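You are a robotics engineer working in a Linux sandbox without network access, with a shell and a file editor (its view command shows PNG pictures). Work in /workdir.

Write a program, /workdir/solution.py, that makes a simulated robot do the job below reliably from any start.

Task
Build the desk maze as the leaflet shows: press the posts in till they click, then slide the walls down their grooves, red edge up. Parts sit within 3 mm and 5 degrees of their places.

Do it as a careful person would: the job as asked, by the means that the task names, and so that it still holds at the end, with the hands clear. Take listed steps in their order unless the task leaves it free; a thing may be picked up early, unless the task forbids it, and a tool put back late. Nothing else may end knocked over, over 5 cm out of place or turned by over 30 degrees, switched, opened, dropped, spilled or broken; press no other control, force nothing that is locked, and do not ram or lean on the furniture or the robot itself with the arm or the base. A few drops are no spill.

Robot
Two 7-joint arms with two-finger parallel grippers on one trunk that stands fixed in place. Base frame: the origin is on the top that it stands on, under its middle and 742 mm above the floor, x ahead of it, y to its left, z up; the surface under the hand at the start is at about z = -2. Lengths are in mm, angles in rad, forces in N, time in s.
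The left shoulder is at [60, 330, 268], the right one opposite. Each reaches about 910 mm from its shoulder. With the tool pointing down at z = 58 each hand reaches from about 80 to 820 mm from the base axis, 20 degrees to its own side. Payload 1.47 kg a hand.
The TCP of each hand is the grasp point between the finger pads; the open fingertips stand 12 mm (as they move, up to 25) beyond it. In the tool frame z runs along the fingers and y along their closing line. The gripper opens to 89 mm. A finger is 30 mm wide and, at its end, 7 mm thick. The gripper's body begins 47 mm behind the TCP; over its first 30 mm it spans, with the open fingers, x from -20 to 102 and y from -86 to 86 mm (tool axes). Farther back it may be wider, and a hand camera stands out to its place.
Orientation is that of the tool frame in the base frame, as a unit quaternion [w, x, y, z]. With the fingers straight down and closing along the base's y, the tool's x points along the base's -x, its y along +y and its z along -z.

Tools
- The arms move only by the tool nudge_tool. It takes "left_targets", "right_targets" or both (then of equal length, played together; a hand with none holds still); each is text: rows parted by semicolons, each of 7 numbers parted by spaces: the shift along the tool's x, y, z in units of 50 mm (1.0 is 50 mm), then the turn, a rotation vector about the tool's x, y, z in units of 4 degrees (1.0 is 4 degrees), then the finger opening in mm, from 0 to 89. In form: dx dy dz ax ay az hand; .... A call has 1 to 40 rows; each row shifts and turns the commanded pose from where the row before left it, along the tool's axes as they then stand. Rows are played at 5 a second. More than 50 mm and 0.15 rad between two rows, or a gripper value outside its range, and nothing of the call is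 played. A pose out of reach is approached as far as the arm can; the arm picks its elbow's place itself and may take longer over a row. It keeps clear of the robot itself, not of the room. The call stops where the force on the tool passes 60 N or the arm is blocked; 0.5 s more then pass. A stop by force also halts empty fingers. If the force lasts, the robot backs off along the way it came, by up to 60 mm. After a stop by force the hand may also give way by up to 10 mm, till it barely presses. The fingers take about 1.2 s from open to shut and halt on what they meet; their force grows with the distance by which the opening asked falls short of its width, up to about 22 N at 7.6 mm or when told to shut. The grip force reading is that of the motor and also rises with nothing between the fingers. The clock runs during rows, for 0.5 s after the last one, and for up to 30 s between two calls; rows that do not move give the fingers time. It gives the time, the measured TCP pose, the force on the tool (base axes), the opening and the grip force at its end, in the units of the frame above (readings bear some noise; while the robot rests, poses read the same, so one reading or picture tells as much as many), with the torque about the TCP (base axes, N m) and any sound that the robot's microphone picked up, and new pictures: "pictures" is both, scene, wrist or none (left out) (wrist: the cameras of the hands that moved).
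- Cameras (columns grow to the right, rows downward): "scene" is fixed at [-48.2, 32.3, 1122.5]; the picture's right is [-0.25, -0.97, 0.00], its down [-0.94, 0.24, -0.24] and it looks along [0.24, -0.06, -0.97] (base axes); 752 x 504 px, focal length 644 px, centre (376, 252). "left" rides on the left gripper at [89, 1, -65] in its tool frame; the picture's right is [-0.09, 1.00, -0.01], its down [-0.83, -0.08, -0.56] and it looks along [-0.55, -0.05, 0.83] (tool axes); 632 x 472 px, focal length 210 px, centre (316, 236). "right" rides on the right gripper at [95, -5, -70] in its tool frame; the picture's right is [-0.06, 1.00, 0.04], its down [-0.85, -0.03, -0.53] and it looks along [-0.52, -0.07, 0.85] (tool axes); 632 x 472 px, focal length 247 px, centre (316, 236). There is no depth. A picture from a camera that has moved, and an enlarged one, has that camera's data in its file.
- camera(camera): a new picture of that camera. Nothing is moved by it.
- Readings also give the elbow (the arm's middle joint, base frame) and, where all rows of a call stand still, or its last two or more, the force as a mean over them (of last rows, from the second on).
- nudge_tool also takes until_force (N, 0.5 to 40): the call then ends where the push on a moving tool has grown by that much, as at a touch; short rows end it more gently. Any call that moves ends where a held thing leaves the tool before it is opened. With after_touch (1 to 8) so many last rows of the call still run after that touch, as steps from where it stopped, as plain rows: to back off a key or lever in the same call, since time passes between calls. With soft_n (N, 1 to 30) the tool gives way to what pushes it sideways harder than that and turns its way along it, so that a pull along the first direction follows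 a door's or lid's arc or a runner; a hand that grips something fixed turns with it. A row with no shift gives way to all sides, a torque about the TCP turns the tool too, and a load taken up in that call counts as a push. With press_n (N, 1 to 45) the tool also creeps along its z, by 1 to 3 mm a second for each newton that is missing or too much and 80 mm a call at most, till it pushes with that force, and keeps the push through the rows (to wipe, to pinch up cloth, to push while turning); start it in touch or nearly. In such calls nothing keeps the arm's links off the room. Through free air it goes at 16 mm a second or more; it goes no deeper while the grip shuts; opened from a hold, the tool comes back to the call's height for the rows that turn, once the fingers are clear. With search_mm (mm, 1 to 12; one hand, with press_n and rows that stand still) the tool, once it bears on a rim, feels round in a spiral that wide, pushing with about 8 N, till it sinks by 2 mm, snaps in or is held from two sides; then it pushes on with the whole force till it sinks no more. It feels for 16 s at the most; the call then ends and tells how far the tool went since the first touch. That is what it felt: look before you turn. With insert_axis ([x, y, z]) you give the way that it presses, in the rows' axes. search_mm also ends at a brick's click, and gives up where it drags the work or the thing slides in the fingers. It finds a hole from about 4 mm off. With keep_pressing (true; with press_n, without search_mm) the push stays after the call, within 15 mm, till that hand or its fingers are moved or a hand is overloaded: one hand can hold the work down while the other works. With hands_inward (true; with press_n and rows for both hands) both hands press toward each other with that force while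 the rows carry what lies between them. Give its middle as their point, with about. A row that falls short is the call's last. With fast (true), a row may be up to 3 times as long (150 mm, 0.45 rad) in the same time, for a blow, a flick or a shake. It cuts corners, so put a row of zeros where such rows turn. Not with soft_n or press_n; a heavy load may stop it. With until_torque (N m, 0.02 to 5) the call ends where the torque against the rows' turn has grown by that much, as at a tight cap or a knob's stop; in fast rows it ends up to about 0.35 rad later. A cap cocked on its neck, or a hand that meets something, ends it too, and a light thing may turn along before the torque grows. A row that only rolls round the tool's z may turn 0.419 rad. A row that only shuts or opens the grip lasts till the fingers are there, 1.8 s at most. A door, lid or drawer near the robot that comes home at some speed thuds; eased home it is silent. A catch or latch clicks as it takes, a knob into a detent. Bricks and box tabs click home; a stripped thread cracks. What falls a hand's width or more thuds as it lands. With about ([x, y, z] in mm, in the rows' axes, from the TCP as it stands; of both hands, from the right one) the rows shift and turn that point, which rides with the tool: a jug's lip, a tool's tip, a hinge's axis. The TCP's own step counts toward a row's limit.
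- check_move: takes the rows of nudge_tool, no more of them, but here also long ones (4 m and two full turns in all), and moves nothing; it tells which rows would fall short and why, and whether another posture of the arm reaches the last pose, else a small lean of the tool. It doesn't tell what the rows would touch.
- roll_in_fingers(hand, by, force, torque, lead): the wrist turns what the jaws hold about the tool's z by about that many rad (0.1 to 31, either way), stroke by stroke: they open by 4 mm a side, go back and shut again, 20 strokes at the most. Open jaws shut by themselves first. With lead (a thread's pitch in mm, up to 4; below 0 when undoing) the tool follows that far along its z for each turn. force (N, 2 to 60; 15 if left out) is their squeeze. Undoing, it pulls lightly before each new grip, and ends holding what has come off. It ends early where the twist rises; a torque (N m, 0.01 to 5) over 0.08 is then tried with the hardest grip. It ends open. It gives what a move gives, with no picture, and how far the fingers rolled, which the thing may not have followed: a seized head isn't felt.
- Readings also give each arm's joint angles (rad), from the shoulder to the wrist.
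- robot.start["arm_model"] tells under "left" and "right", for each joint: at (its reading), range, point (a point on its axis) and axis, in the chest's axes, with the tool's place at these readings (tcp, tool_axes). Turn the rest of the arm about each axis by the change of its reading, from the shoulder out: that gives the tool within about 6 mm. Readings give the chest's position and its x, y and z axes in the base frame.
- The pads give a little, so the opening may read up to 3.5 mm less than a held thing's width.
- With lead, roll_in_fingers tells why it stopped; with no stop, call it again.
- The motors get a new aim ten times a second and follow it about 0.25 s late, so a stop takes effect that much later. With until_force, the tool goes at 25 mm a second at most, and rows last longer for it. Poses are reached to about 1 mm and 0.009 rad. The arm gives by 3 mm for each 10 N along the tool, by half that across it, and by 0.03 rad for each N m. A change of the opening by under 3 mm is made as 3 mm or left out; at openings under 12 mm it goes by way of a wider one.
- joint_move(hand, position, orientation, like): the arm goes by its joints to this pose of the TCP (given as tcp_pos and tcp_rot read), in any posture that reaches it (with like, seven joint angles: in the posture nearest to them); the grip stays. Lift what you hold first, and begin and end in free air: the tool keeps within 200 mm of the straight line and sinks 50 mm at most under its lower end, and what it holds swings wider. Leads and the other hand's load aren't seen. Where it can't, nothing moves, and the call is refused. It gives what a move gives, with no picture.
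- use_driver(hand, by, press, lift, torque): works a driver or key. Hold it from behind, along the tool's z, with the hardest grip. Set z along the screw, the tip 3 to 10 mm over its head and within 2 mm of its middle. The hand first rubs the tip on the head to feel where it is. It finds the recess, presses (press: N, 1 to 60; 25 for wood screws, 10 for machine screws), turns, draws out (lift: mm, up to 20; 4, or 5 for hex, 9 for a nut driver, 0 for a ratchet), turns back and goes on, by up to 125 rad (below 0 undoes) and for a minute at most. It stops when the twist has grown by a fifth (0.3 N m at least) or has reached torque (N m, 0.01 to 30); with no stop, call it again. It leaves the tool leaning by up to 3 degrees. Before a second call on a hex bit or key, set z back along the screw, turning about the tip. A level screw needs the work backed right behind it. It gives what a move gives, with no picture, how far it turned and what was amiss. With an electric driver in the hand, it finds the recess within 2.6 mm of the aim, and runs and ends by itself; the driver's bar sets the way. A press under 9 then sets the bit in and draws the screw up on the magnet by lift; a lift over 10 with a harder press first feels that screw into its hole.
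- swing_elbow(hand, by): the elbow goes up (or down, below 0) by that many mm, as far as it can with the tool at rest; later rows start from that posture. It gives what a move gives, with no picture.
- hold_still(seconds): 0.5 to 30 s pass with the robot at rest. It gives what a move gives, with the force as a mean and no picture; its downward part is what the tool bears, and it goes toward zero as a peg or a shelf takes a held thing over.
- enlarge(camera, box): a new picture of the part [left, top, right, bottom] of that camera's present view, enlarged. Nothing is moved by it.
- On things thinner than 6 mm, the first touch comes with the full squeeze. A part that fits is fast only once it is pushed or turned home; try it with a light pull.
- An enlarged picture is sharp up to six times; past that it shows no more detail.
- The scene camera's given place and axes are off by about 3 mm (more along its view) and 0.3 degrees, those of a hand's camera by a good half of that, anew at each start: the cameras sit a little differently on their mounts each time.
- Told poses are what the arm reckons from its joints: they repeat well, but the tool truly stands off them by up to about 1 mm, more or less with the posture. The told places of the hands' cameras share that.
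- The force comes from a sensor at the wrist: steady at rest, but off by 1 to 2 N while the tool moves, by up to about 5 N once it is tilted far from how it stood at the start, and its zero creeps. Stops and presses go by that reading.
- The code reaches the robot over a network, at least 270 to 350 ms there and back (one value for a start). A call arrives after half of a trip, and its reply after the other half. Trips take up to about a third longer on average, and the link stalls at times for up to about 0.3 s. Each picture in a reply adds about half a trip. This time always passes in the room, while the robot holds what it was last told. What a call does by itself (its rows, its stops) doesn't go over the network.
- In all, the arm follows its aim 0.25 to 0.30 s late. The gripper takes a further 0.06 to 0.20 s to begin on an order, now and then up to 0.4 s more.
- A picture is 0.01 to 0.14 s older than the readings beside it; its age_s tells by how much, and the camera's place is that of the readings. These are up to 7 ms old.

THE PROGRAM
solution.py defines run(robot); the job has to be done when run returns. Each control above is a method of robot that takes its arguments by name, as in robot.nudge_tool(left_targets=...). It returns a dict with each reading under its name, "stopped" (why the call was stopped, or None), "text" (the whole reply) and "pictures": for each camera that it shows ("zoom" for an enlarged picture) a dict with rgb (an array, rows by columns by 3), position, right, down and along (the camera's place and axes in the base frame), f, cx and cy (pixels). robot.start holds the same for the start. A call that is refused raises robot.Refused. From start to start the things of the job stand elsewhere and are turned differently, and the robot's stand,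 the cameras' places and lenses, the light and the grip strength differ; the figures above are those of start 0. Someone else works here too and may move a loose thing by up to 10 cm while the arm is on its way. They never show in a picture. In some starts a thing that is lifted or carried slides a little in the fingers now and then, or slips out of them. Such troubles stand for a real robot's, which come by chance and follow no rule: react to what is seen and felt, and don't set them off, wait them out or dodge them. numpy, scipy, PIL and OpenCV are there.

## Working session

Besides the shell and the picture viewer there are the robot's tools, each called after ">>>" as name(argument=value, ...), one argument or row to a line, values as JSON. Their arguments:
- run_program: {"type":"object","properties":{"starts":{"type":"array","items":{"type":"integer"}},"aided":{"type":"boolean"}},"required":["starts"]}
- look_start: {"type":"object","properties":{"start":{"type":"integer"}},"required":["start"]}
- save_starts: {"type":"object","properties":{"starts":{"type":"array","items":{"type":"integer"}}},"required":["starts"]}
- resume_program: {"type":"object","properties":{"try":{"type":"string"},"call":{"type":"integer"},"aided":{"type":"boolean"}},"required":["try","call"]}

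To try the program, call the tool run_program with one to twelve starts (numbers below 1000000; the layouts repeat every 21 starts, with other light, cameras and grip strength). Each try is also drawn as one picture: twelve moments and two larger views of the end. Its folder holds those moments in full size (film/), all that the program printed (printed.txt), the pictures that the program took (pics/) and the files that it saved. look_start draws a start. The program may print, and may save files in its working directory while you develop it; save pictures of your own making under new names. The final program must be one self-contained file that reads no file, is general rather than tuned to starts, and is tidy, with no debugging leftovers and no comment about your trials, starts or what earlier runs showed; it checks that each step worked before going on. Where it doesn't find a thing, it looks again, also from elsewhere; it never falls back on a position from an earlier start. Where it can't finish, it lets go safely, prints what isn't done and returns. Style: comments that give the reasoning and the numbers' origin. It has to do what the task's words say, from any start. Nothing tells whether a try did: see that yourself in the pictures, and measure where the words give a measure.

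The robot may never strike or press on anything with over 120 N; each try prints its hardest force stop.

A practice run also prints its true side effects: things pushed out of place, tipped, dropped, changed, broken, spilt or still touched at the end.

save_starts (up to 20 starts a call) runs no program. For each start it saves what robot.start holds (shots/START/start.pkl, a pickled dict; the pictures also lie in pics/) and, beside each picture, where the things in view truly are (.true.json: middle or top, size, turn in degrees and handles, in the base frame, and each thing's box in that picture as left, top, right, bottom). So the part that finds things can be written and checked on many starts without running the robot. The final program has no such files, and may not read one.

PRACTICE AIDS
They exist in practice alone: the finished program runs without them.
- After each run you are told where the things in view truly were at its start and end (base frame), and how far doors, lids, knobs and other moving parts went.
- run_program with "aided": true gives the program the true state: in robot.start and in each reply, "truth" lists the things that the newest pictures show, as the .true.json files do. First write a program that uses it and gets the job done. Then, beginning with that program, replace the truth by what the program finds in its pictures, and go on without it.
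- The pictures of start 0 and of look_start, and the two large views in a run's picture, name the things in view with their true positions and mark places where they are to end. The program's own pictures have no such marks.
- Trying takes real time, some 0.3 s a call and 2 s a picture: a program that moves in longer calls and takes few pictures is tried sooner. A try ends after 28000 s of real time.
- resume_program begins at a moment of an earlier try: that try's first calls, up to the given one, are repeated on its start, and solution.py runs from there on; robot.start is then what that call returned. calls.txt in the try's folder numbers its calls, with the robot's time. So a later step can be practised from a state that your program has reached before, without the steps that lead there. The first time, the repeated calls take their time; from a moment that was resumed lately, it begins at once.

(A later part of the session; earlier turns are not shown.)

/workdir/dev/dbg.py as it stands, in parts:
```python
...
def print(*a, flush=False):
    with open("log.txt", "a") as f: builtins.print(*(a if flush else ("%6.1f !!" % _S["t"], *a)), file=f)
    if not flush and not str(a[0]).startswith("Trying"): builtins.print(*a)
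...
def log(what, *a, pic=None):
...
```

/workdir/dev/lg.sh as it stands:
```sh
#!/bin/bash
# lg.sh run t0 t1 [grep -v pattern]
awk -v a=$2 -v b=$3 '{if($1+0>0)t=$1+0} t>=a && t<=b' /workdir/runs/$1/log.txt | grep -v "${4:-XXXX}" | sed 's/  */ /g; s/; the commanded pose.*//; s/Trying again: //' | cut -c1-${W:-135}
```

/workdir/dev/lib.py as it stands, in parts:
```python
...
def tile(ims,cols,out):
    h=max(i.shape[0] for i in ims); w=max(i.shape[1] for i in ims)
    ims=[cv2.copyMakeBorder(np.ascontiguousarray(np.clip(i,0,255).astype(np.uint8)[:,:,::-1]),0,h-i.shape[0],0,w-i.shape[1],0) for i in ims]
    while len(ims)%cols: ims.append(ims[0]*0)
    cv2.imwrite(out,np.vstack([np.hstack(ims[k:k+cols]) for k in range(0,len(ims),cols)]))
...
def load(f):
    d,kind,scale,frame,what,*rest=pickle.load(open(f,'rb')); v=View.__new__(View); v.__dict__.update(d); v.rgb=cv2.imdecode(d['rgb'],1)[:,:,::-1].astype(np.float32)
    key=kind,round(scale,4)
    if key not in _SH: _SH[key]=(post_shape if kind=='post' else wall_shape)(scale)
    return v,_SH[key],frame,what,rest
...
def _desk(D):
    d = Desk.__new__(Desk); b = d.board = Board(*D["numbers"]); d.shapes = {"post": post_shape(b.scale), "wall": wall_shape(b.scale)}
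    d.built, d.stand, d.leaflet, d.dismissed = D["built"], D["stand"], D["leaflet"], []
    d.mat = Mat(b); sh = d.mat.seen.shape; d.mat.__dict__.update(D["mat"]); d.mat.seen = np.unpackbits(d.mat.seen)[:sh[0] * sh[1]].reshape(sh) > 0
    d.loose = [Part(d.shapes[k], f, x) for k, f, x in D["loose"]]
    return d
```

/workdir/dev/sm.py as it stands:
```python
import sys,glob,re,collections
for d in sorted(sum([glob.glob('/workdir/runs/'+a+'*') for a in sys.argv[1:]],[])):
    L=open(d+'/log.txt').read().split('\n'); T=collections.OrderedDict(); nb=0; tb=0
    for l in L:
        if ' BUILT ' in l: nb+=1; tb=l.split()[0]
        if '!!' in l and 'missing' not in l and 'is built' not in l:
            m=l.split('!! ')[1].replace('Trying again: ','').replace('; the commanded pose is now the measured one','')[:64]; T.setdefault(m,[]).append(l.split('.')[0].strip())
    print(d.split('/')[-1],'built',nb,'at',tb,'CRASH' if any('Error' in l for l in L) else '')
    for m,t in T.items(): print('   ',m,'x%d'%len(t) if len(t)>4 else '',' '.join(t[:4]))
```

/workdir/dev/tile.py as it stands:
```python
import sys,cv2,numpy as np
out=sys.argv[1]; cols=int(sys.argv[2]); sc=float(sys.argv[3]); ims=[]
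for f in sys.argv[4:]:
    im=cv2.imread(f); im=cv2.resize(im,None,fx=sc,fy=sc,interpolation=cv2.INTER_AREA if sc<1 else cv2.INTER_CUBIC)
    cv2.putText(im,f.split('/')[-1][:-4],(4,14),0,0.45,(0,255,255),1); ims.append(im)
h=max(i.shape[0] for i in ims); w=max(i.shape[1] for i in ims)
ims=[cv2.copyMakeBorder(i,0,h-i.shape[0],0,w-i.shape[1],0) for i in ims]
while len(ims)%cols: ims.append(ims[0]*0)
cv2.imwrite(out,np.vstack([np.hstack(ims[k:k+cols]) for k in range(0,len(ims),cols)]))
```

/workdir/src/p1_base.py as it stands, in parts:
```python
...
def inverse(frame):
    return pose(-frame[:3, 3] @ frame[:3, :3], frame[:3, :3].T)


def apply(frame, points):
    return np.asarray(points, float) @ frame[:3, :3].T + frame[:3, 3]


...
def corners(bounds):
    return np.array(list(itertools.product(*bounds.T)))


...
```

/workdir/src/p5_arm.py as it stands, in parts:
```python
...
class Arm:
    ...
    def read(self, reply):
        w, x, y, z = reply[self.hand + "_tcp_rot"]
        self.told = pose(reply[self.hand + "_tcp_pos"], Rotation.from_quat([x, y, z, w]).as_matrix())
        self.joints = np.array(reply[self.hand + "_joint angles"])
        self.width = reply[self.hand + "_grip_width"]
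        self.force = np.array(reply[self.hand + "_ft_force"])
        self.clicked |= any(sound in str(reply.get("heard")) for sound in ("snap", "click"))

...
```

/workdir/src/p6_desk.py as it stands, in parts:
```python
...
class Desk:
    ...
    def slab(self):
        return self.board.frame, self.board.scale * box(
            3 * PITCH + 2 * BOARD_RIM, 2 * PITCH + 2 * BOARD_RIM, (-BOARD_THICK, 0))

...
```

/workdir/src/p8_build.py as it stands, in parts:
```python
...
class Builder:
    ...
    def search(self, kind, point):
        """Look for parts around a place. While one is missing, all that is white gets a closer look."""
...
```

>>> run_program(
  starts=[72,49,52,53,54,55],
  aided=true,
)

```text
start 72: the program ran to its end; ended at 3837 s after 1633 calls; force stops 0; side effects: none; picture: runs/025_start72/film.png
truly, at the start (base frame, mm): short wall middle [264.0, 288.0, 13.0], turned -64.0 degrees; short wall middle [448.0, -185.0, 13.0], turned -11.0 degrees; short wall middle [168.0, 298.0, 13.0], turned -9.0 degrees; short wall middle [421.0, -295.0, 13.0], turned 3.0 degrees; short wall middle [529.0, 329.0, 13.0], turned -72.0 degrees; short wall middle [152.0, -272.0, 13.0], turned 97.0 degrees; short wall middle [350.0, 492.0, 13.0], turned -153.0 degrees; short wall middle [124.0, -51.0, 13.0], turned 97.0 degrees; short wall middle [402.0, 273.0, 13.0], turned 101.0 degrees; short wall middle [421.0, -250.0, 13.0], turned 6.0 degrees; short wall middle [466.0, 347.0, 13.0], turned -82.0 degrees; short wall middle [534.0, -129.0, 13.0], turned -84.0 degrees; grooved post middle [458.0, 250.0, 0.0], turned 149.0 degrees; grooved post middle [200.0, 451.0, 0.0], turned 131.0 degrees; grooved post middle [157.0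, 390.0, 0.0], turned 178.0 degrees; grooved post middle [146.0, 194.0, 0.0], turned 15.0 degrees
truly, at the end (base frame, mm): short wall middle [292.0, 159.0, 30.0], turned 7.0 degrees; short wall middle [258.0, 1.0, 30.0], turned 96.0 degrees; short wall middle [246.0, 103.0, 30.0], turned 96.0 degrees; short wall middle [450.0, 126.0, 30.0], turned 96.0 degrees; short wall middle [326.0, -146.0, 30.0], turned -174.0 degrees; short wall middle [427.0, -134.0, 30.0], turned -174.0 degrees; short wall middle [303.0, 58.0, 30.0], turned -173.0 degrees; short wall middle [394.0, 171.0, 30.0], turned -174.0 degrees; short wall middle [416.0, -32.0, 30.0], turned 6.0 degrees; short wall middle [462.0, 24.0, 30.0], turned 96.0 degrees; short wall middle [473.0, -77.0, 30.0], turned -84.0 degrees; short wall middle [525.0, -63.0, 0.0], turned -86.0 degrees; grooved post middle [377.0, -140.0, 26.0], turned -174.0 degrees; grooved post middle [365.0, -38.0, 26.0], turned -174.0 degrees; grooved post middle [467.0, -27.0, 26.0], turned -174.0 degrees; grooved post middle [455.0, 75.0, 26.0], turned 96.0 degrees
A post has slipped out of the right hand.
A wall has slipped out of the left hand.
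A wall has slipped out of the right hand.
A wall has slipped out of the left hand.
A wall has slipped out of the right hand.
Not finished: the wall at ((2, 0), (3, 0)) would not go in.
Posts missing: []
Walls missing: [((2, 0), (3, 0))]

start 49: the program ran to its end; ended at 9754 s after 3583 calls; force stops 0; side effects: none; picture: runs/025_start49/film.png
truly, at the start (base frame, mm): short wall middle [214.0, 360.0, 14.0], turned -174.0 degrees; short wall middle [189.0, -221.0, 14.0], turned 169.0 degrees; short wall middle [128.0, 200.0, 14.0], turned 151.0 degrees; short wall middle [599.0, -257.0, 14.0], turned -175.0 degrees; short wall middle [185.0, -30.0, 14.0], turned 97.0 degrees; short wall middle [314.0, -128.0, 14.0], turned -58.0 degrees; short wall middle [556.0, -124.0, 14.0], turned -23.0 degrees; short wall middle [137.0, -118.0, 14.0], turned -153.0 degrees; short wall middle [437.0, 415.0, 14.0], turned -64.0 degrees; short wall middle [319.0, -344.0, 14.0], turned 148.0 degrees; grooved post middle [168.0, 292.0, 2.0], turned 138.0 degrees; grooved post middle [429.0, 558.0, 2.0], turned -87.0 degrees; grooved post middle [473.0, 454.0, 2.0], turned 177.0 degrees; grooved post middle [203.0, 405.0, 2.0], turned -9.0 degrees; grooved post middle [363.0, -99.0, 2.0], turned 112.0 degrees; grooved post middle [460.0, -205.0, 4.0], turned 134.0 degrees
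truly, at the end (base frame, mm): short wall middle [325.0, -28.0, 31.0], turned -170.0 degrees; short wall middle [375.0, 280.0, 31.0], turned 9.0 degrees; short wall middle [423.0, -12.0, 31.0], turned 9.0 degrees; short wall middle [277.0, 264.0, 31.0], turned -171.0 degrees; short wall middle [432.0, 239.0, 31.0], turned 99.0 degrees; short wall middle [406.0, 85.0, 31.0], turned 9.0 degrees; short wall middle [253.0, 110.0, 31.0], turned 100.0 degrees; short wall middle [463.0, 45.0, 31.0], turned -81.0 degrees; short wall middle [237.0, 207.0, 31.0], turned 99.0 degrees; short wall middle [162.0, -90.0, 2.0], turned -113.0 degrees; short wall middle [448.0, 142.0, 31.0], turned -81.0 degrees; short wall middle [293.0, 167.0, 31.0], turned -171.0 degrees; grooved post middle [439.0, 190.0, 27.0], turned -170.0 degrees; grooved post middle [342.0, 174.0, 27.0], turned -171.0 degrees; grooved post middle [358.0, 77.0, 27.0], turned -171.0 degrees; grooved post middle [261.0, 61.0, 27.0], turned -171.0 degrees
A post has slipped out of the left hand.
A post has slipped out of the right hand.
A wall has slipped out of the left hand.
A wall has slipped out of the right hand.
Not finished: the wall at ((2, 0), (3, 0)) would not go in.
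Posts missing: []
Walls missing: [((2, 0), (3, 0))]

start 52: the program ran to its end; ended at 9293 s after 2743 calls; force stops 0; side effects: none; picture: runs/025_start52/film.png
truly, at the start (base frame, mm): short wall middle [108.0, 182.0, 11.0], turned -177.0 degrees; short wall middle [41.0, -127.0, 11.0], turned -7.0 degrees; short wall middle [204.0, 275.0, 11.0], turned 38.0 degrees; short wall middle [423.0, -421.0, 11.0], turned -138.0 degrees; short wall middle [382.0, 434.0, 11.0], turned -92.0 degrees; short wall middle [237.0, -305.0, 11.0], turned -50.0 degrees; short wall middle [345.0, 246.0, 11.0], turned -151.0 degrees; short wall middle [191.0, -507.0, 11.0], turned -150.0 degrees; short wall middle [427.0, 145.0, 11.0], turned 151.0 degrees; short wall middle [353.0, -326.0, 11.0], turned 121.0 degrees; short wall middle [527.0, 240.0, 11.0], turned 157.0 degrees; short wall middle [351.0, -510.0, 11.0], turned -15.0 degrees; grooved post middle [285.0, 436.0, -1.0], turned 106.0 degrees; grooved post middle [546.0, 312.0, -1.0], turned -4.0 degrees; grooved post middle [485.0, 424.0, -1.0], turned 67.0 degrees; grooved post middle [530.0, 184.0, -1.0], turned -158.0 degrees
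truly, at the end (base frame, mm): short wall middle [108.0, 182.0, 11.0], turned -177.0 degrees; short wall middle [41.0, -127.0, 11.0], turned -7.0 degrees; short wall middle [204.0, 275.0, 11.0], turned 38.0 degrees; short wall middle [423.0, -421.0, 11.0], turned -138.0 degrees; short wall middle [382.0, 434.0, 11.0], turned -92.0 degrees; short wall middle [237.0, -305.0, 11.0], turned -50.0 degrees; short wall middle [345.0, 246.0, 11.0], turned -151.0 degrees; short wall middle [191.0, -507.0, 11.0], turned -150.0 degrees; short wall middle [427.0, 145.0, 11.0], turned 151.0 degrees; short wall middle [353.0, -326.0, 11.0], turned 121.0 degrees; short wall middle [527.0, 240.0, 11.0], turned 157.0 degrees; short wall middle [351.0, -510.0, 11.0], turned -15.0 degrees; grooved post middle [216.0, 21.0, 24.0], turned 169.0 degrees; grooved post middle [332.0, 100.0, 24.0], turned 169.0 degrees; grooved post middle [197.0, -77.0, 24.0], turned 170.0 degrees; grooved post middle [411.0, -16.0, 24.0], turned 169.0 degrees
A post has slipped out of the left hand.
A post has slipped out of the left hand.
Not finished: the post at (2, 2) would not go in.
Posts missing: [(2, 2)]
Walls missing: [((1, 0), (1, 1)), ((2, 1), (2, 2)), ((0, 2), (1, 2)), ((1, 2), (2, 2)), ((2, 2), (3, 2)), ((0, 0), (0, 1)), ((3, 0), (3, 1)), ((0, 1), (0, 2)), ((3, 1), (3, 2)), ((0, 0), (1, 0)), ((1, 0), (2, 0)), ((2, 0), (3, 0))]

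start 53: the program ran to its end; ended at 6654 s after 2603 calls; force stops 4, the hardest at 94 N; side effects: none; picture: runs/025_start53/film.png
truly, at the start (base frame, mm): short wall middle [125.0, 141.0, 9.0], turned 74.0 degrees; short wall middle [498.0, -239.0, 9.0], turned -168.0 degrees; short wall middle [324.0, 319.0, 9.0], turned 30.0 degrees; short wall middle [301.0, -221.0, 9.0], turned -98.0 degrees; short wall middle [166.0, 284.0, 9.0], turned -20.0 degrees; short wall middle [146.0, 23.0, 9.0], turned 151.0 degrees; short wall middle [479.0, 532.0, 9.0], turned 151.0 degrees; short wall middle [492.0, -293.0, 9.0], turned 7.0 degrees; short wall middle [260.0, 488.0, 9.0], turned 8.0 degrees; short wall middle [456.0, -411.0, 9.0], turned 72.0 degrees; short wall middle [555.0, 329.0, 9.0], turned 115.0 degrees; short wall middle [353.0, -455.0, 9.0], turned 177.0 degrees; grooved post middle [475.0, 296.0, -3.0], turned 152.0 degrees; grooved post middle [480.0, 227.0, -3.0], turned 93.0 degrees; grooved post middle [553.0, 403.0, -3.0], turned -28.0 degrees; grooved post middle [554.0, 243.0, -3.0], turned 43.0 degrees
truly, at the end (base frame, mm): short wall middle [365.0, -110.0, 24.0], turned -8.0 degrees; short wall middle [259.0, 138.0, 24.0], turned -97.0 degrees; short wall middle [442.0, 113.0, 24.0], turned 82.0 degrees; short wall middle [377.0, -18.0, 24.0], turned 173.0 degrees; short wall middle [351.0, -197.0, 34.0], turned -90.0 degrees; short wall middle [417.0, -70.0, 24.0], turned -98.0 degrees; short wall middle [274.0, -98.0, 24.0], turned -8.0 degrees; short wall middle [310.0, 177.0, 24.0], turned -8.0 degrees; short wall middle [298.0, 85.0, 24.0], turned 173.0 degrees; short wall middle [428.0,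 22.0, 24.0], turned 82.0 degrees; short wall middle [401.0, 164.0, 24.0], turned 173.0 degrees; short wall middle [246.0, 45.0, 24.0], turned -97.0 degrees; grooved post middle [356.0, 171.0, 20.0], turned 172.0 degrees; grooved post middle [344.0, 79.0, 20.0], turned -7.0 degrees; grooved post middle [331.0, -12.0, 20.0], turned 173.0 degrees; grooved post middle [319.0, -103.0, 20.0], turned 173.0 degrees
A post has slipped out of the left hand.
A post has slipped out of the right hand.
A wall has slipped out of the right hand.
A wall has slipped out of the right hand.
A wall has slipped out of the right hand.
Not finished: the wall at ((2, 0), (3, 0)) would not go in.
Posts missing: []
Walls missing: [((2, 0), (3, 0))]

start 54: the program ran to its end; ended at 1762 s after 977 calls; force stops 0; side effects: none; picture: runs/025_start54/film.png
truly, at the start (base frame, mm): short wall middle [486.0, 339.0, 12.0], turned 51.0 degrees; short wall middle [244.0, -267.0, 12.0], turned -77.0 degrees; short wall middle [211.0, 437.0, 12.0], turned 112.0 degrees; short wall middle [132.0, 13.0, 12.0], turned 162.0 degrees; short wall middle [104.0, 181.0, 12.0], turned 72.0 degrees; short wall middle [538.0, -273.0, 12.0], turned -124.0 degrees; short wall middle [371.0, 456.0, 12.0], turned 44.0 degrees; short wall middle [322.0, -224.0, 12.0], turned 4.0 degrees; short wall middle [367.0, 296.0, 12.0], turned 19.0 degrees; short wall middle [46.0, -230.0, 12.0], turned 39.0 degrees; short wall middle [488.0, 243.0, 12.0], turned -158.0 degrees; short wall middle [359.0, -295.0, 12.0], turned -123.0 degrees; grooved post middle [218.0, 288.0, -1.0], turned -139.0 degrees; grooved post middle [285.0, 265.0, -1.0], turned -170.0 degrees; grooved post middle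 [356.0, 248.0, -1.0], turned 166.0 degrees; grooved post middle [183.0, 223.0, -1.0], turned 173.0 degrees
truly, at the end (base frame, mm): short wall middle [431.0, -76.0, 29.0], turned 93.0 degrees; short wall middle [218.0, 112.0, 29.0], turned -87.0 degrees; short wall middle [384.0, -129.0, 29.0], turned 4.0 degrees; short wall middle [283.0, -137.0, 29.0], turned -176.0 degrees; short wall middle [366.0, 171.0, 29.0], turned 4.0 degrees; short wall middle [265.0, 165.0, 29.0], turned 3.0 degrees; short wall middle [425.0, 24.0, 29.0], turned -86.0 degrees; short wall middle [271.0, 65.0, 29.0], turned -177.0 degrees; short wall middle [419.0, 124.0, 29.0], turned 93.0 degrees; short wall middle [231.0, -89.0, 29.0], turned -86.0 degrees; short wall middle [224.0, 11.0, 29.0], turned 93.0 degrees; short wall middle [377.0, -30.0, 29.0], turned 4.0 degrees; grooved post middle [334.0, -133.0, 25.0], turned 94.0 degrees; grooved post middle [227.0, -39.0, 25.0], turned -176.0 degrees; grooved post middle [315.0, 168.0, 25.0], turned 94.0 degrees; grooved post middle [328.0, -33.0, 25.0], turned -176.0 degrees
A post has slipped out of the left hand.
A post has slipped out of the left hand.
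A post has slipped out of the left hand.
A wall has slipped out of the right hand.
A wall has slipped out of the left hand.
The maze is built.

start 55: the program ran to its end; ended at 7278 s after 2614 calls; force stops 0; side effects: none; picture: runs/025_start55/film.png
truly, at the start (base frame, mm): short wall middle [121.0, -46.0, 11.0], turned 2.0 degrees; short wall middle [205.0, -348.0, 11.0], turned -100.0 degrees; short wall middle [166.0, 93.0, 11.0], turned -75.0 degrees; short wall middle [298.0, -352.0, 11.0], turned 176.0 degrees; short wall middle [79.0, 228.0, 11.0], turned -140.0 degrees; short wall middle [322.0, -406.0, 11.0], turned -157.0 degrees; short wall middle [484.0, -6.0, 11.0], turned 80.0 degrees; short wall middle [81.0, -205.0, 11.0], turned 89.0 degrees; short wall middle [366.0, 152.0, 11.0], turned 151.0 degrees; short wall middle [132.0, -148.0, 11.0], turned 86.0 degrees; short wall middle [536.0, 122.0, 11.0], turned -2.0 degrees; short wall middle [451.0, -489.0, 11.0], turned -4.0 degrees; grooved post middle [327.0, 118.0, -2.0], turned 24.0 degrees; grooved post middle [442.0, 103.0, -2.0], turned -52.0 degrees; grooved post middle [339.0, 338.0, -2.0], turned 44.0 degrees; grooved post middle [280.0, 239.0, -2.0], turned -136.0 degrees
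truly, at the end (base frame, mm): short wall middle [413.0, -220.0, 28.0], turned -95.0 degrees; short wall middle [384.0, 41.0, 28.0], turned -5.0 degrees; short wall middle [366.0, -165.0, 28.0], turned -5.0 degrees; short wall middle [273.0, -53.0, 28.0], turned 175.0 degrees; short wall middle [254.0, -258.0, 28.0], turned -5.0 degrees; short wall middle [432.0, -15.0, 28.0], turned -95.0 degrees; short wall middle [282.0, 50.0, 28.0], turned 175.0 degrees; short wall middle [356.0, -267.0, 28.0], turned -6.0 degrees; short wall middle [422.0, -117.0, 28.0], turned 85.0 degrees; short wall middle [468.0, -197.0, 2.0], turned 89.0 degrees; short wall middle [536.0, 122.0, 11.0], turned -2.0 degrees; short wall middle [456.0, -288.0, -2.0], turned 82.0 degrees; grooved post middle [324.0, -57.0, 24.0], turned 175.0 degrees; grooved post middle [427.0, -66.0, 24.0], turned 175.0 degrees; grooved post middle [334.0, 46.0, 24.0], turned 175.0 degrees; grooved post middle [306.0, -262.0, 24.0], turned 175.0 degrees
A post has slipped out of the right hand.
A post has slipped out of the right hand.
A wall has slipped out of the right hand.
A wall has slipped out of the right hand.
A wall has slipped out of the right hand.
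A wall has slipped out of the right hand.
Not finished: the wall at ((0, 0), (1, 0)) would not go in.
Posts missing: []
Walls missing: [((0, 0), (1, 0)), ((1, 0), (2, 0)), ((2, 0), (3, 0))]
```

```bash
cd /workdir/dev; python sm.py 025; grep -h FORCED ../runs/025_*/log.txt | wc -l; grep -c "lowered again" ../runs/025_*/log.txt
```

```text
025_start49 built 19 at 1430.6 
    forced  268 324 903 1072
    A post has slipped out of the left hand.  269
    A post has slipped out of the right hand.  325
    A wall has slipped out of the left hand.  905
    A wall has slipped out of the right hand.  1073
    there is no wall where one was seen x11 1620 3607 4740 4876
    no wall is to be found x27 1897 2157 2379 2614
    the fingers have missed the wall  4733
    stopped (left hand): the arm was blocked (hand on something outs  9074
    Not finished: the wall at ((2, 0), (3, 0)) would not go in.  9747
025_start52 built 7 at 922.6 
    forced  377 526
    A post has slipped out of the left hand.  379 528
    there is no post where one was seen x34 424 1174 1760 2051
    the left arm finds no way  456 719 719
    no post is to be found x7 1485 2362 3444 4753
    Not finished: the post at (2, 2) would not go in.  9286
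025_start53 built 19 at 1551.5 
    forced x5 340 412 917 961
    A post has slipped out of the left hand.  341
    A post has slipped out of the right hand.  414
    the left arm finds no way  592 673 677 3666
    A wall has slipped out of the right hand.  918 963 1130
    the wall has turned in the fingers  1585
    there is no wall where one was seen x16 1611 2136 2621 2948
    no wall is to be found x15 1873 2104 2364 2592
    stopped (left hand): the force on the tool passed its limit at 9  2929
    stopped (left hand): the force on the tool passed its limit at 8  2934
    stopped (left hand): the force on the tool passed its limit at 7  2940
    stopped in row 3 (left hand): the force on the tool passed its l  2958
    the right arm finds no way  4347
    Not finished: the wall at ((2, 0), (3, 0)) would not go in.  6646
025_start54 built 20 at 1756.9 
    stopped (left hand): the held thing left the tool  193
    A post has slipped out of the left hand.  195 251 368
    forced x5 249 367 1048 1421
    there is no post where one was seen  679
    the place (1, 2) of the board is not to be seen  759 786 807 827
    A wall has slipped out of the right hand.  1050
    A wall has slipped out of the left hand.  1422
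    the right arm finds no way  1701
025_start55 built 17 at 1470.5 
    forced  137 187 1176
    A post has slipped out of the right hand.  139 189
    the fingers have missed the post  584
    there is no post where one was seen  732
    stopped in row 4 (right hand): the held thing left the tool  842
    A wall has slipped out of the right hand.  844 967 1121 1177
    stopped in row 5 (right hand): the held thing left the tool  966
    stopped (right hand): the held thing left the tool  1119
    there is no wall where one was seen x22 1295 1697 1996 2330
    the wall has turned in the fingers  1334
    the left arm finds no way  1424
    there is no room to grasp a wall  1697
    no wall is to be found x13 1946 2601 2940 3212
    the right arm finds no way  2621 2621 2621
    Not finished: the wall at ((0, 0), (1, 0)) would not go in.  7258
025_start72 built 19 at 1764.2 
    forced  264 1141 1206 1397
    A post has slipped out of the right hand.  265
    A wall has slipped out of the left hand.  1143 1399
    A wall has slipped out of the right hand.  1208 1505
    there is no room to grasp a wall  1478 2034 3614
    stopped in row 5 (right hand): the held thing left the tool  1503
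    there is no wall where one was seen  3627
    the left arm finds no way  3688
    Not finished: the wall at ((2, 0), (3, 0)) would not go in.  3834
23
../runs/025_start49/log.txt:0
../runs/025_start52/log.txt:0
../runs/025_start53/log.txt:1
../runs/025_start54/log.txt:1
../runs/025_start55/log.txt:3
../runs/025_start72/log.txt:1
```

```bash
cd /workdir/dev; cat > near.py <<'EOF'
# near.py run x y r : log lines (examine/search/fetch/drag) near a place
import sys,re,numpy as np
run,x,y,r=sys.argv[1],*map(float,sys.argv[2:5]); n=0
for l in open(f'/workdir/runs/{run}/log.txt'):
    m=re.search(r'(examine|search|fetch|drag|DROP) ?(post|wall)? \[([-\d.]+) ([-\d.]+)',l)
    if m and np.hypot(float(m[3])-x,float(m[4])-y)<(r if m[1]!='search' else 150):
        print(re.sub(r'true \[.*\] d','d',l.strip())[:95 if m[1]=='search' else 150], l.split()[-1] if m[1]=='search' else ''); n+=1
        if n>=int(sys.argv[5]): break
EOF
python near.py 025_start49 162 -90 50 14; echo; python near.py 025_start53 351 -197 60 12; echo; python near.py 025_start55 462 -240 80 16; echo; python near.py 025_start72 525 -63 50 12
```

```text
548.4 examine post [147.6 -44.4 2.18] [-2.23 0.80 -0.00] [-1.00 0.00 -0.00] 0.85 d031 
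1041.5 fetch wall [136.9 -118.1 14.5] right 0.78 (False,0,0.00,0.00,20,6.00) 0 [1.17 -0.74 -0.00 2.93 0.00 0.95 -2.45] 
1054.8 examine wall [137.0 -118.2 14.5] [0.06 -0.10 0.07] [0.00 -0.00 1.00] 0.95 d062 
1068.8 FORCED DROP wall [154.8 -108.6 136.4] 
1082.4 search wall [154.8 -108.6 -3.96] 8 6 ([164.6 -88.7],[248.4 78.1],[134.2 -280.0]) d063 d063
1082.4 examine wall [161.6 -90.1 2.35] [-3.07 -1.36 -10.1] [-0.00 -1.00 0.00] 0.86 d064 
1498.1 search wall [265.5 -194.1 -3.96] 1 0 ([139.8 -301.5],[263.3 -36.6],[163.7 -90.7],[403.9  d106
1498.1 examine wall [161.5 -90.2 2.27] [-2.19 0.54 -10.2] [0.00 -1.00 0.00] 0.85 d109 
1536.7 search wall [158.2 -39.9 -3.96] 1 0 ([164.2 -86.4],[272.1 103.8],[257.0 -3.28]) d114 d114
1536.7 examine wall [163.2 -87.9 7.39] [-1.08 -1.42 -5.04] [-0.01 -1.00 0.05] 0.71 d115 
1739.2 search wall [265.5 -194.1 -3.96] 1 0 ([161.6 -95.1],[348.9 -38.2],[394.0 -30.6],[305.4 - d162
1739.2 examine wall [161.6 -90.5 2.32] [-0.01 4.63 -10.1] [0.00 -1.00 0.00] 0.72 d163 
1779.8 search wall [158.2 -39.9 -3.96] 1 0 ([259.9 -7.17],[162.5 -86.8],[399.2 7.20],[269.2 43. d170
1779.8 examine wall [161.8 -90.8 1.06] [-0.66 -4.00 -11.4] [-0.03 -1.00 -0.01] 0.82 d172 

100.1 fetch post [399.6 -184.9 -2.62] right 0.80 (False,0,0.00,0.00,-19,6.00) 0 [0.37 -0.24 -0.00 2.60 0.00 0.79 2.47] 
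107.2 examine post [397.1 -182.4 -2.58] [-2.45 2.57 0.04] [-1.00 0.00 -0.00] 0.90 d001 
786.0 fetch post [377.2 -222.8 -2.62] right 0.74 (False,0,0.00,0.00,-19,6.00) 0 [0.38 -0.29 -0.00 2.64 0.00 0.79 -1.19] 
791.7 examine post [377.8 -221.7 -2.58] [0.66 -0.70 0.04] [-1.00 0.00 0.00] 0.79 d044 
888.4 fetch wall [301.9 -221.3 8.90] right 0.53 (False,0,0.00,0.00,0,6.00) 0 [0.42 -0.60 -0.00 2.87 0.00 0.87 2.14] 
896.2 examine wall [301.9 -221.1 9.00] [-0.01 0.27 0.10] [0.00 -0.00 1.00] 0.92 d051 
1603.2 fetch wall [351.2 -189.2 34.1] right 0.90 (False,0,0.00,0.00,15,6.00) 0 [0.49 -0.33 -0.00 2.67 0.00 0.80 2.06] 
1611.4 examine wall [353.7 -175.9 16.6] [2.48 13.4 -17.4] [-0.25 -0.01 -0.97] 0.41 d105 
1618.3 search wall [351.2 -189.2 -8.38] 1 0 ([366.3 -122.5],[405.8 -53.8],[143.0 -290.7],[582.6 d106
1643.7 examine wall [355.7 -219.6 -2.62] [5.22 -8.27 -9.60] [-0.00 -1.00 -0.00] 0.25 d113 
1677.0 search wall [357.1 -300.9 -8.38] 1 0 ([139.9 -343.3],[372.5 -123.4],[334.7 -354.4]) d118 d118
1913.9 search wall [357.1 -300.9 -8.38] 1 0 ([362.8 -176.2],[360.9 -121.4],[583.5 -270.5],[563. d173

1129.4 search wall [436.4 -269.6 -8.11] 8 7 ([349.4 -268.0],[365.6 -44.9],[630.2 -362.9],[580.3 d079
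1172.7 FORCED DROP wall [439.6 -174.9 131.6] 
1183.5 search wall [440.6 -175.4 -8.11] 8 6 ([412.7 -224.9],[325.9 -238.8],[623.2 -94.7]) d086 d086
1183.5 examine wall [410.3 -226.2 -1.67] [-2.35 -1.26 -10.7] [0.00 -1.00 -0.00] 0.37 d087 
1476.6 search wall [335.7 -180.7 -8.11] 3 0 ([461.5 -227.0],[502.2 -195.7]) d108 d108
1476.6 examine wall [473.7 -203.8 15.5] [12.2 23.2 6.45] [-0.00 1.00 -0.01] 0.51 d109 
1476.6 examine wall [476.9 -198.3 3.52] [-25.2 -2.63 -5.56] [0.18 0.97 0.16] 0.64 d110 
1490.5 examine wall [475.1 -197.0 8.84] [17.1 18.3 -0.23] [-0.16 0.99 -0.00] 0.77 d112 
1490.5 examine wall [414.7 -243.2 15.6] [19.3 -13.2 6.47] [0.00 1.00 0.00] 0.51 d116 
1517.5 examine wall [474.2 -200.1 9.30] [-0.85 -3.12 0.46] [-0.17 0.98 0.02] 0.73 d117 
1517.5 drag [474.2 -200.1 9.30] (-7.50,-12.99,0.00) left 
1549.0 search wall [474.2 -200.1 -8.11] 3 0 ([452.0 -329.5],[651.5 -195.4],[608.9 -325.3]) d118 d118
1549.0 examine wall [478.4 -309.4 14.9] [26.4 20.1 5.81] [-0.26 0.80 -0.55] 0.26 d119 
1563.8 search wall [335.7 -180.7 -8.11] 3 0 ([370.3 -181.4],[458.6 -229.3],[139.2 -324.5],[356. d122
1563.8 examine wall [474.8 -211.1 -1.63] [16.2 18.3 -10.7] [-0.00 1.00 0.01] 0.36 d124 
1563.8 examine wall [435.6 -298.0 27.8] [-12.8 31.1 18.7] [0.58 0.78 -0.23] 0.39 d127 

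659.5 search post [387.8 -54.8 -6.15] 1 0 ([399.2 -41.3],[491.2 -115.3],[438.9 -214.6]) d038 d038
1410.2 search wall [446.1 -159.0 -6.15] 4 3 ([422.3 -95.4],[422.5 -352.1]) d113 d113
1517.2 search wall [459.9 -161.2 -6.15] 3 2 ([427.5 -72.6],[511.0 -110.1],[401.9 71.2],[382.4 - d121
1619.4 search wall [532.2 -129.3 -6.15] 2 0 ([523.5 -114.2],[422.8 -83.7],[708.3 -249.1]) d132 d132
1662.6 search wall [532.1 -114.0 -6.15] 2 0 ([416.2 -118.6],[410.8 -47.9],[754.0 -154.7]) d137 d137
1683.8 search wall [387.8 -54.8 -6.15] 2 0 ([416.7 -84.0],[520.1 -99.8],[424.0 6.35],[339.0 115 d141
1683.8 examine wall [534.0 -98.6 9.14] [13.9 1.23 -1.74] [0.02 0.83 0.56] 0.48 d143 
1770.7 search wall [387.8 -54.8 -6.15] 1 0 ([423.6 -82.8],[530.5 -58.9]) d151 d151
1770.7 examine wall [554.0 -69.4 13.0] [23.4 -10.5 2.15] [-0.00 -0.00 -1.00] 0.43 d153 
1785.6 examine wall [531.7 -95.7 5.28] [13.6 -5.04 -5.60] [0.01 0.98 0.20] 0.43 d156 
1809.2 examine wall [531.9 -99.3 0.31] [8.46 9.49 -10.6] [0.00 1.00 0.00] 0.90 d162 
1826.8 examine wall [532.0 -98.4 0.17] [0.15 0.94 -0.14] [-0.00 1.00 0.01] 0.85 d164 
```

```bash
cd /workdir/dev; R=../runs/025_start; python tile.py ../view/a.png 3 0.7 ${R}49/d064.jpg ${R}53/d105.jpg ${R}53/d106.jpg ${R}55/d108.jpg ${R}55/d122.jpg ${R}72/d151.jpg; W=150 ./lg.sh 025_start72 1826 2100 "search\| 0\.[0-4][0-9] " | sed 's/true \[.*\] d/d/' | head -40
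```

```text
1826.8 drag [532.0 -98.4 0.17] (-0.00,-15.00,0.00) left 
1843.2 on it [-0.88 -0.63 7.22] 
1846.0 dragged [-0.29 -14.6 7.02] [1.50 0.60 4.40] 
1869.2 drag [532.2 -112.3 0.19] (0.00,15.00,0.00) left 
1882.8 on it [0.05 -0.60 7.10] 
1885.5 dragged [-0.04 14.0 7.00] [1.10 -2.00 3.60] 
1894.1 examine wall [452.1 -53.7 38.2] [31.4 -4.31 27.3] [-0.43 -0.90 -0.00] 0.56 d171
1910.9 examine wall [427.8 -134.5 30.1] [16.8 -22.4 19.2] [0.00 -0.00 1.00] 0.93 d175
1910.9 examine wall [531.7 -97.9 0.43] [14.6 2.30 -10.4] [0.00 1.00 0.01] 0.93 d176
1929.4 drag [531.8 -97.9 0.26] (0.00,15.00,0.00) left 
1944.7 on it [-0.50 -0.89 6.83] 
1947.5 dragged [0.21 14.3 6.93] [1.30 -1.30 3.60] 
1957.0 examine wall [531.7 -81.8 0.46] [9.34 0.65 -10.4] [-0.00 1.00 0.00] 0.94 d181
1957.0 examine wall [440.6 -88.3 34.0] [19.8 -5.23 23.1] [0.29 -0.94 -0.15] 0.50 d182
1970.8 examine wall [531.4 -81.9 0.12] [-0.30 -0.08 -0.34] [0.00 1.00 0.01] 0.84 d183
1970.8 drag [531.4 -81.9 0.12] (-0.00,-15.00,0.00) left 
1984.6 on it [0.22 -0.23 7.27] 
1987.5 dragged [0.21 -14.9 7.17] [1.40 -0.20 3.60] 
2013.4 examine wall [515.6 -95.0 17.2] [-5.19 2.40 6.36] [0.00 -1.00 -0.00] 0.72 d192
2034.7 !! there is no room to grasp a wall
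2042.8 drag [531.2 -97.2 0.27] (0.00,15.00,0.00) left 
2059.0 dragged [-0.42 13.9 7.02] [1.30 -1.80 2.80] 
2067.9 examine wall [430.9 -36.1 37.5] [-11.0 -19.7 26.6] [-0.01 -0.36 -0.93] 0.55 d200
2099.1 drag [531.3 -81.6 0.25] (-0.00,-15.00,0.00) left 
```

View /workdir/view/a.png

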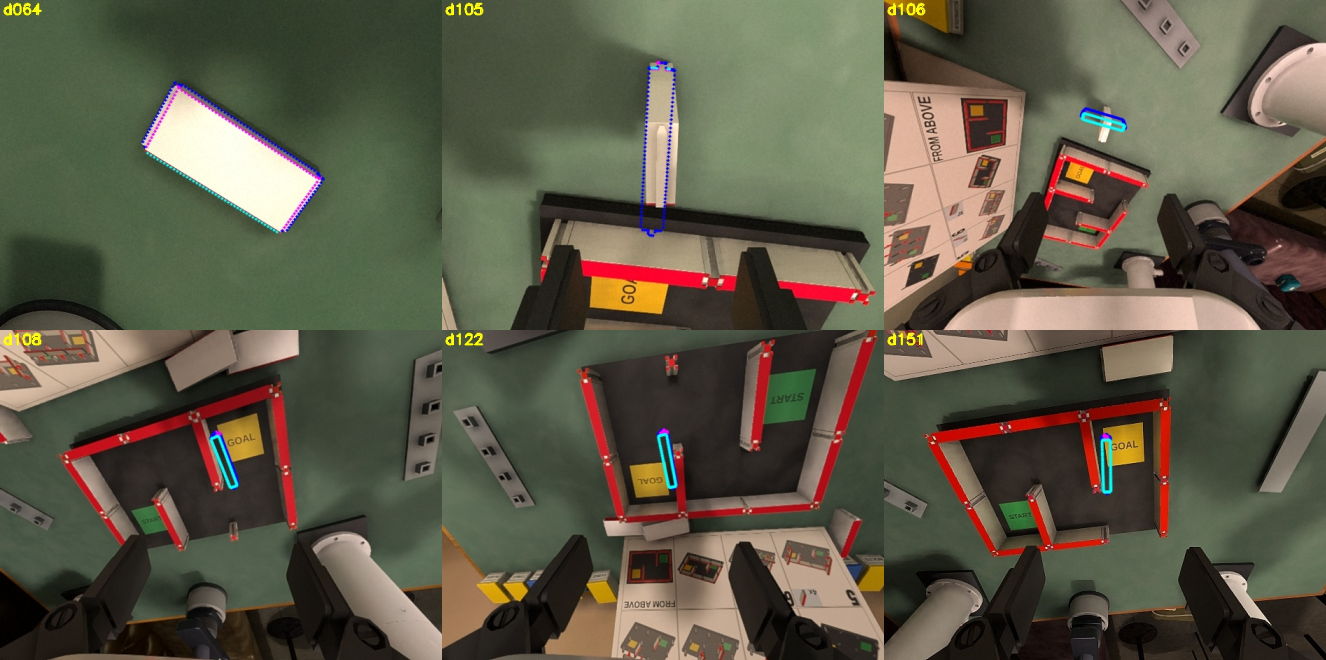

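```bash
cd /workdir/dev; python - <<'EOF'
exec(open('lib.py').read())
v,sh,fr,what,rest=load('../runs/025_start49/d106.pkl'); print([(k,f[:3,3]) for k,f,x in rest[0]['loose']])
EOF
W=140 ./lg.sh 025_start52 370 430 | sed 's/true \[.*\] d/d/' | grep -v " 0\.[0-4][0-9] d"; W=140 ./lg.sh 025_start52 520 560 | grep -v "take\|grip"| sed 's/\] \[.*\] \[/] [/' ; echo; W=190 ./lg.sh 025_start53 2890 2960 | sed 's/true \[.*\] d/d/' | grep -v " 0\.[0-4][0-9] d"
```

```text
[('post', array([ 146.78, -124.06,    2.18])), ('post', array([174.31, -56.08,   2.18]))]
 374.2 FORCED DROP post [414.3 59.9 136.0] 
 375.8 .. [414.1, 60.0, 135.8] heard=thud F=[0.3, 0.0, 0.2] w=20.3
 377.7 !! forced
 379.3 !! A post has slipped out of the left hand.
 385.9 search post [414.2 59.6 -7.23] 5 4 ([412.3 36.3],[337.1 -152.2],[407.1 -106.8],[219.2 93.7],[316.7 -167.7],[578.6 203.6],[408.3 34.0]
 385.9 examine post [414.8 31.0 15.6] [2.45 -5.31 6.26] [-1.00 0.00 0.00] 0.65 d016
 385.9 examine post [219.3 98.0 5.64] [0.14 4.35 -3.74] [-0.70 0.70 -0.15] 0.55 d019
 385.9 fetch post [43.4 -437.1 -1.00] right 5.30 (False,0,-0.44,0.00,-8,6.00) 0 [-1.55 -0.78 0.00 2.94 -0.07 1.42 -0.13] 
 424.0 examine post [44.4 -437.2 -0.93] [-0.94 -0.07 0.07] [-1.00 -0.00 0.00] 0.50 d021
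 424.0 !! there is no post where one was seen
 523.0 FORCED DROP post [582.4 323.3 133.2] 
 525.0 .. [582.2, 323.8, 132.7] heard=thud F=[0.5, -0.2, 0.4] w=19.5
 526.6 !! forced
 528.2 !! A post has slipped out of the left hand.
 535.9 search post [582.5 323.3 -7.23] 5 3 ([476.1 317.4],[636.5 240.7],[561.5 128.8],[618.9 174.2],[690.4 140.7],[768.0 322.3],[680.6 188.6
 535.9 examine post [483.3 321.9 2.20] [-0.99 0.08 0.12] 0.30 true [132.3 -33.8 -2.70] d031
 535.9 examine post [640.1 238.7 -1.00] [-1.00 0.00 0.00] 0.34 true [-26.1 41.3 0.00] d032
 535.9 examine post [568.3 132.8 6.29] [-0.37 0.86 -0.34] 0.34 true [50.5 150.4 -8.70] d033
 535.9 examine post [623.0 173.2 -1.01] [-1.00 0.00 0.00] 0.40 true [-8.60 106.7 0.00] d034
 535.9 examine post [679.1 142.7 9.93] [-0.78 0.33 -0.54] 0.34 true [-67.6 141.0 -13.2] d035
 535.9 fetch post [614.1 279.9 -1.00] left 1.11 (False,0,0.00,0.00,-15,6.00) 0 [0.11 0.36 -0.00 1.85 -0.00 0.93 -1.98] 
 557.0 examine post [613.0 280.0 -0.97] [-1.00 0.00 0.00] 0.93 true [0.10 0.30 -0.00] d036

2910.7 search wall [441.1 353.7 -8.38] 1 0 ([668.3 397.5],[655.4 336.0],[455.3 425.7],[651.2 258.7]) d421
2910.7 examine wall [656.9 252.8 21.2] [5.72 -5.81 14.2] [-0.62 0.79 -0.03] 0.72 d425
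2910.7 fetch wall [656.9 252.8 21.2] left 15.05 (False,0,-0.26,0.42,38,6.00) 0 [0.07 0.95 0.00 0.87 0.11 1.56 0.44] 
2929.3 .. [640.7, 295.2, 232.4] stopped (left hand): the force on the tool passed its limit at 94 N (the readings are from after the stop)
2929.3 !! stopped (left hand): the force on the tool passed its limit at 94 N (the readings are from after the stop)
2929.3 fetch wall [656.9 252.8 21.2] left 17.67 (False,0,-0.26,0.42,38,3.00) 0 [0.07 0.95 0.00 0.87 0.11 1.56 0.44] 
2934.3 .. [642.9, 284.2, 229.0] stopped (left hand): the force on the tool passed its limit at 80 N (the readings are from after the stop)
2934.3 !! stopped (left hand): the force on the tool passed its limit at 80 N (the readings are from after the stop)
2940.8 .. [649.6, 279.0, 263.7] stopped (left hand): the force on the tool passed its limit at 77 N (the readings are from after the stop)
2940.8 !! stopped (left hand): the force on the tool passed its limit at 77 N (the readings are from after the stop)
2948.6 !! there is no wall where one was seen
2958.6 .. [657.0, 253.1, 285.2] stopped in row 3 (left hand): the force on the tool passed its limit at 60 N (the readings are from after the stop); the commanded heard=None F=[-0.9, 0.4, -1
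2958.6 !! stopped in row 3 (left hand): the force on the tool passed its limit at 60 N (the readings are from after the stop)
```

```bash
cd /workdir/dev; R=../runs/025_start; ls ${R}53/film | head -20; python tile.py ../view/a.png 3 0.7 $(ls ${R}53/film/* | tail -2) ${R}53/d425.jpg ${R}52/d016.jpg ${R}52/d021.jpg ${R}52/d030.jpg
```

```text
00_0s.png
01_132s.png
02_267s.png
03_645s.png
04_1105s.png
05_1681s.png
06_2305s.png
07_3154s.png
08_3888s.png
09_4778s.png
10_5581s.png
11_6654s.png
```

View /workdir/view/a.png

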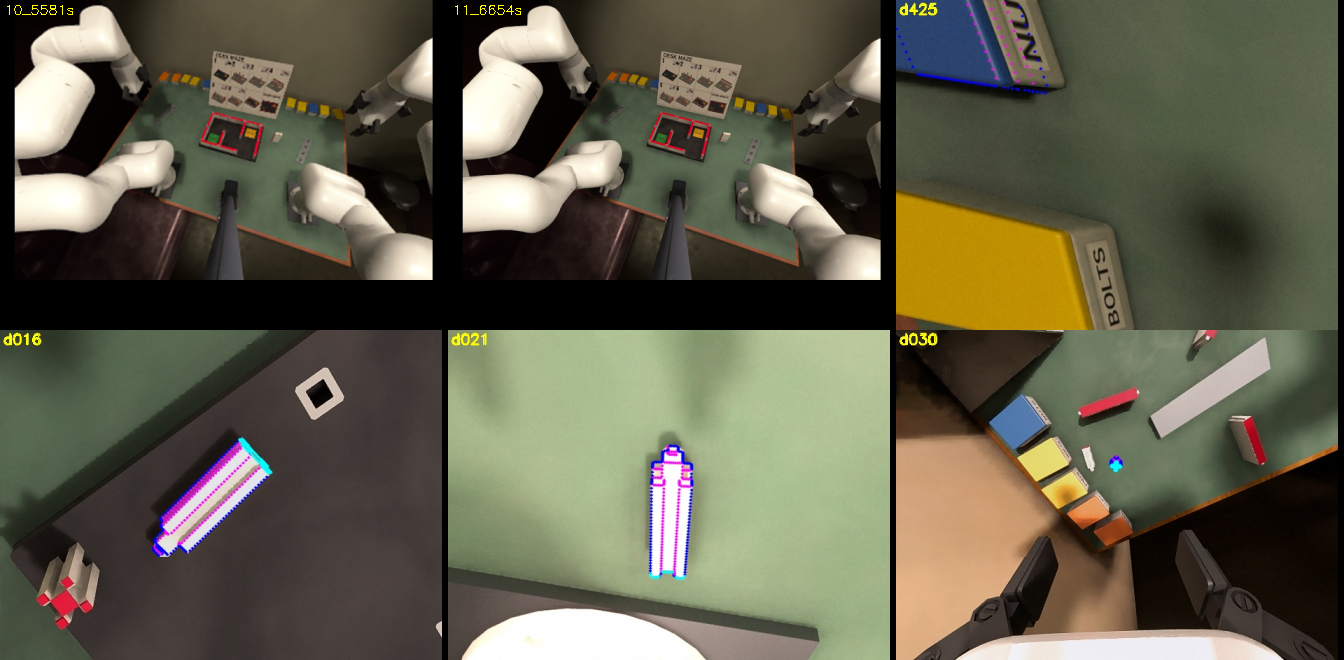

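```bash
cd /workdir/dev; sed -n '/^def find_leaflet/,/^def read_plan/p' ../src/p3_board.py; cat > t20.py <<'EOF'
exec(open('lib.py').read())
ims=[]
for r in sorted(glob.glob('../runs/02[35]_*')):
    f=sorted(glob.glob(r+'/state*.pkl'))
    if not f: continue
    d=_desk(pickle.load(open(f[0],'rb'))); m=d.mat; im=np.ascontiguousarray(np.dstack([m.seen*120.]*3))
    for fr,b in [d.leaflet,d.slab()]+d.stand+getattr(d,'back',[]):
        p=((apply(inverse(m.plane)@fr,corners(b))[:,:2]+m.HALF)/2).astype(np.int32); cv2.polylines(im,[cv2.convexHull(p)],True,(255,255,0),2)
    im=cv2.resize(im[::-1,50:-50],None,fx=.5,fy=.5,interpolation=cv2.INTER_AREA); cv2.putText(im,r[-2:],(4,22),0,0.8,(255,255,0),2); ims.append(im)
tile(ims,4,'../view/a.png')
EOF
python t20.py; W=140 ./lg.sh 025_start54 740 840 | grep "unseen\|again\|search"
```

```text
def find_leaflet(mat):
    """The sheet behind the board as (pose, box), from the mat that it covers.

    The origin is on the sheet's foot line; y runs up the sheet and z out of its face.
    """
    def border(frame, across, start):
        """How sharply, and at which y of the frame, bare mat gives way to something long."""
        ys = np.arange(start, start + 300, 2.0)
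        bare = mat.bare(apply(frame, np.stack(np.meshgrid(across, ys, 0.0), -1)))[..., 0].mean(1)
        return max((bare[k - 5:k].mean() - bare[k:k + 5].mean() - bare[k:k + 40].mean(), ys[k])
                   for k in range(5, len(ys) - 40))

    (sharpness, distance), yaw = max((border(mat.plane @ turn(z=yaw), np.arange(-170, 171, 4), PITCH), yaw)
                                     for yaw in np.arange(-20, 20.1, 0.5) * DEG)
    line = mat.plane @ turn(z=yaw) @ shift(y=distance)
    ends = [-side * border(line @ turn(z=side * np.pi / 2), -side * np.arange(-70, -4, 2), -330)[1]
            for side in (-1, 1)]
    if sharpness < 0.4:
        raise Trouble("the leaflet is not to be seen")
    return line @ turn(x=LEAFLET_SLOPE), box(ends, (0, (ends[1] - ends[0]) / np.sqrt(2)), (-60, 0))


def read_plan(view, sheet):
 759.3 unseen (1,2) true [-107.5 92.1 0.20] d053
 772.1 board again [325.7 19.0 10.2 -1.50 1.05] 
 786.3 unseen (1,2) true [-107.4 92.8 0.20] d056
 795.8 board again [325.5 18.5 10.2 -1.50 1.05] 
 807.1 unseen (1,2) true [-93.4 -106.5 0.20] d059
 816.3 board again [326.0 18.6 10.2 -1.50 1.05] 
 827.2 unseen (1,2) true [-93.9 -106.7 0.20] d062
 838.9 board again [325.5 18.7 10.2 -1.50 1.05] 
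```

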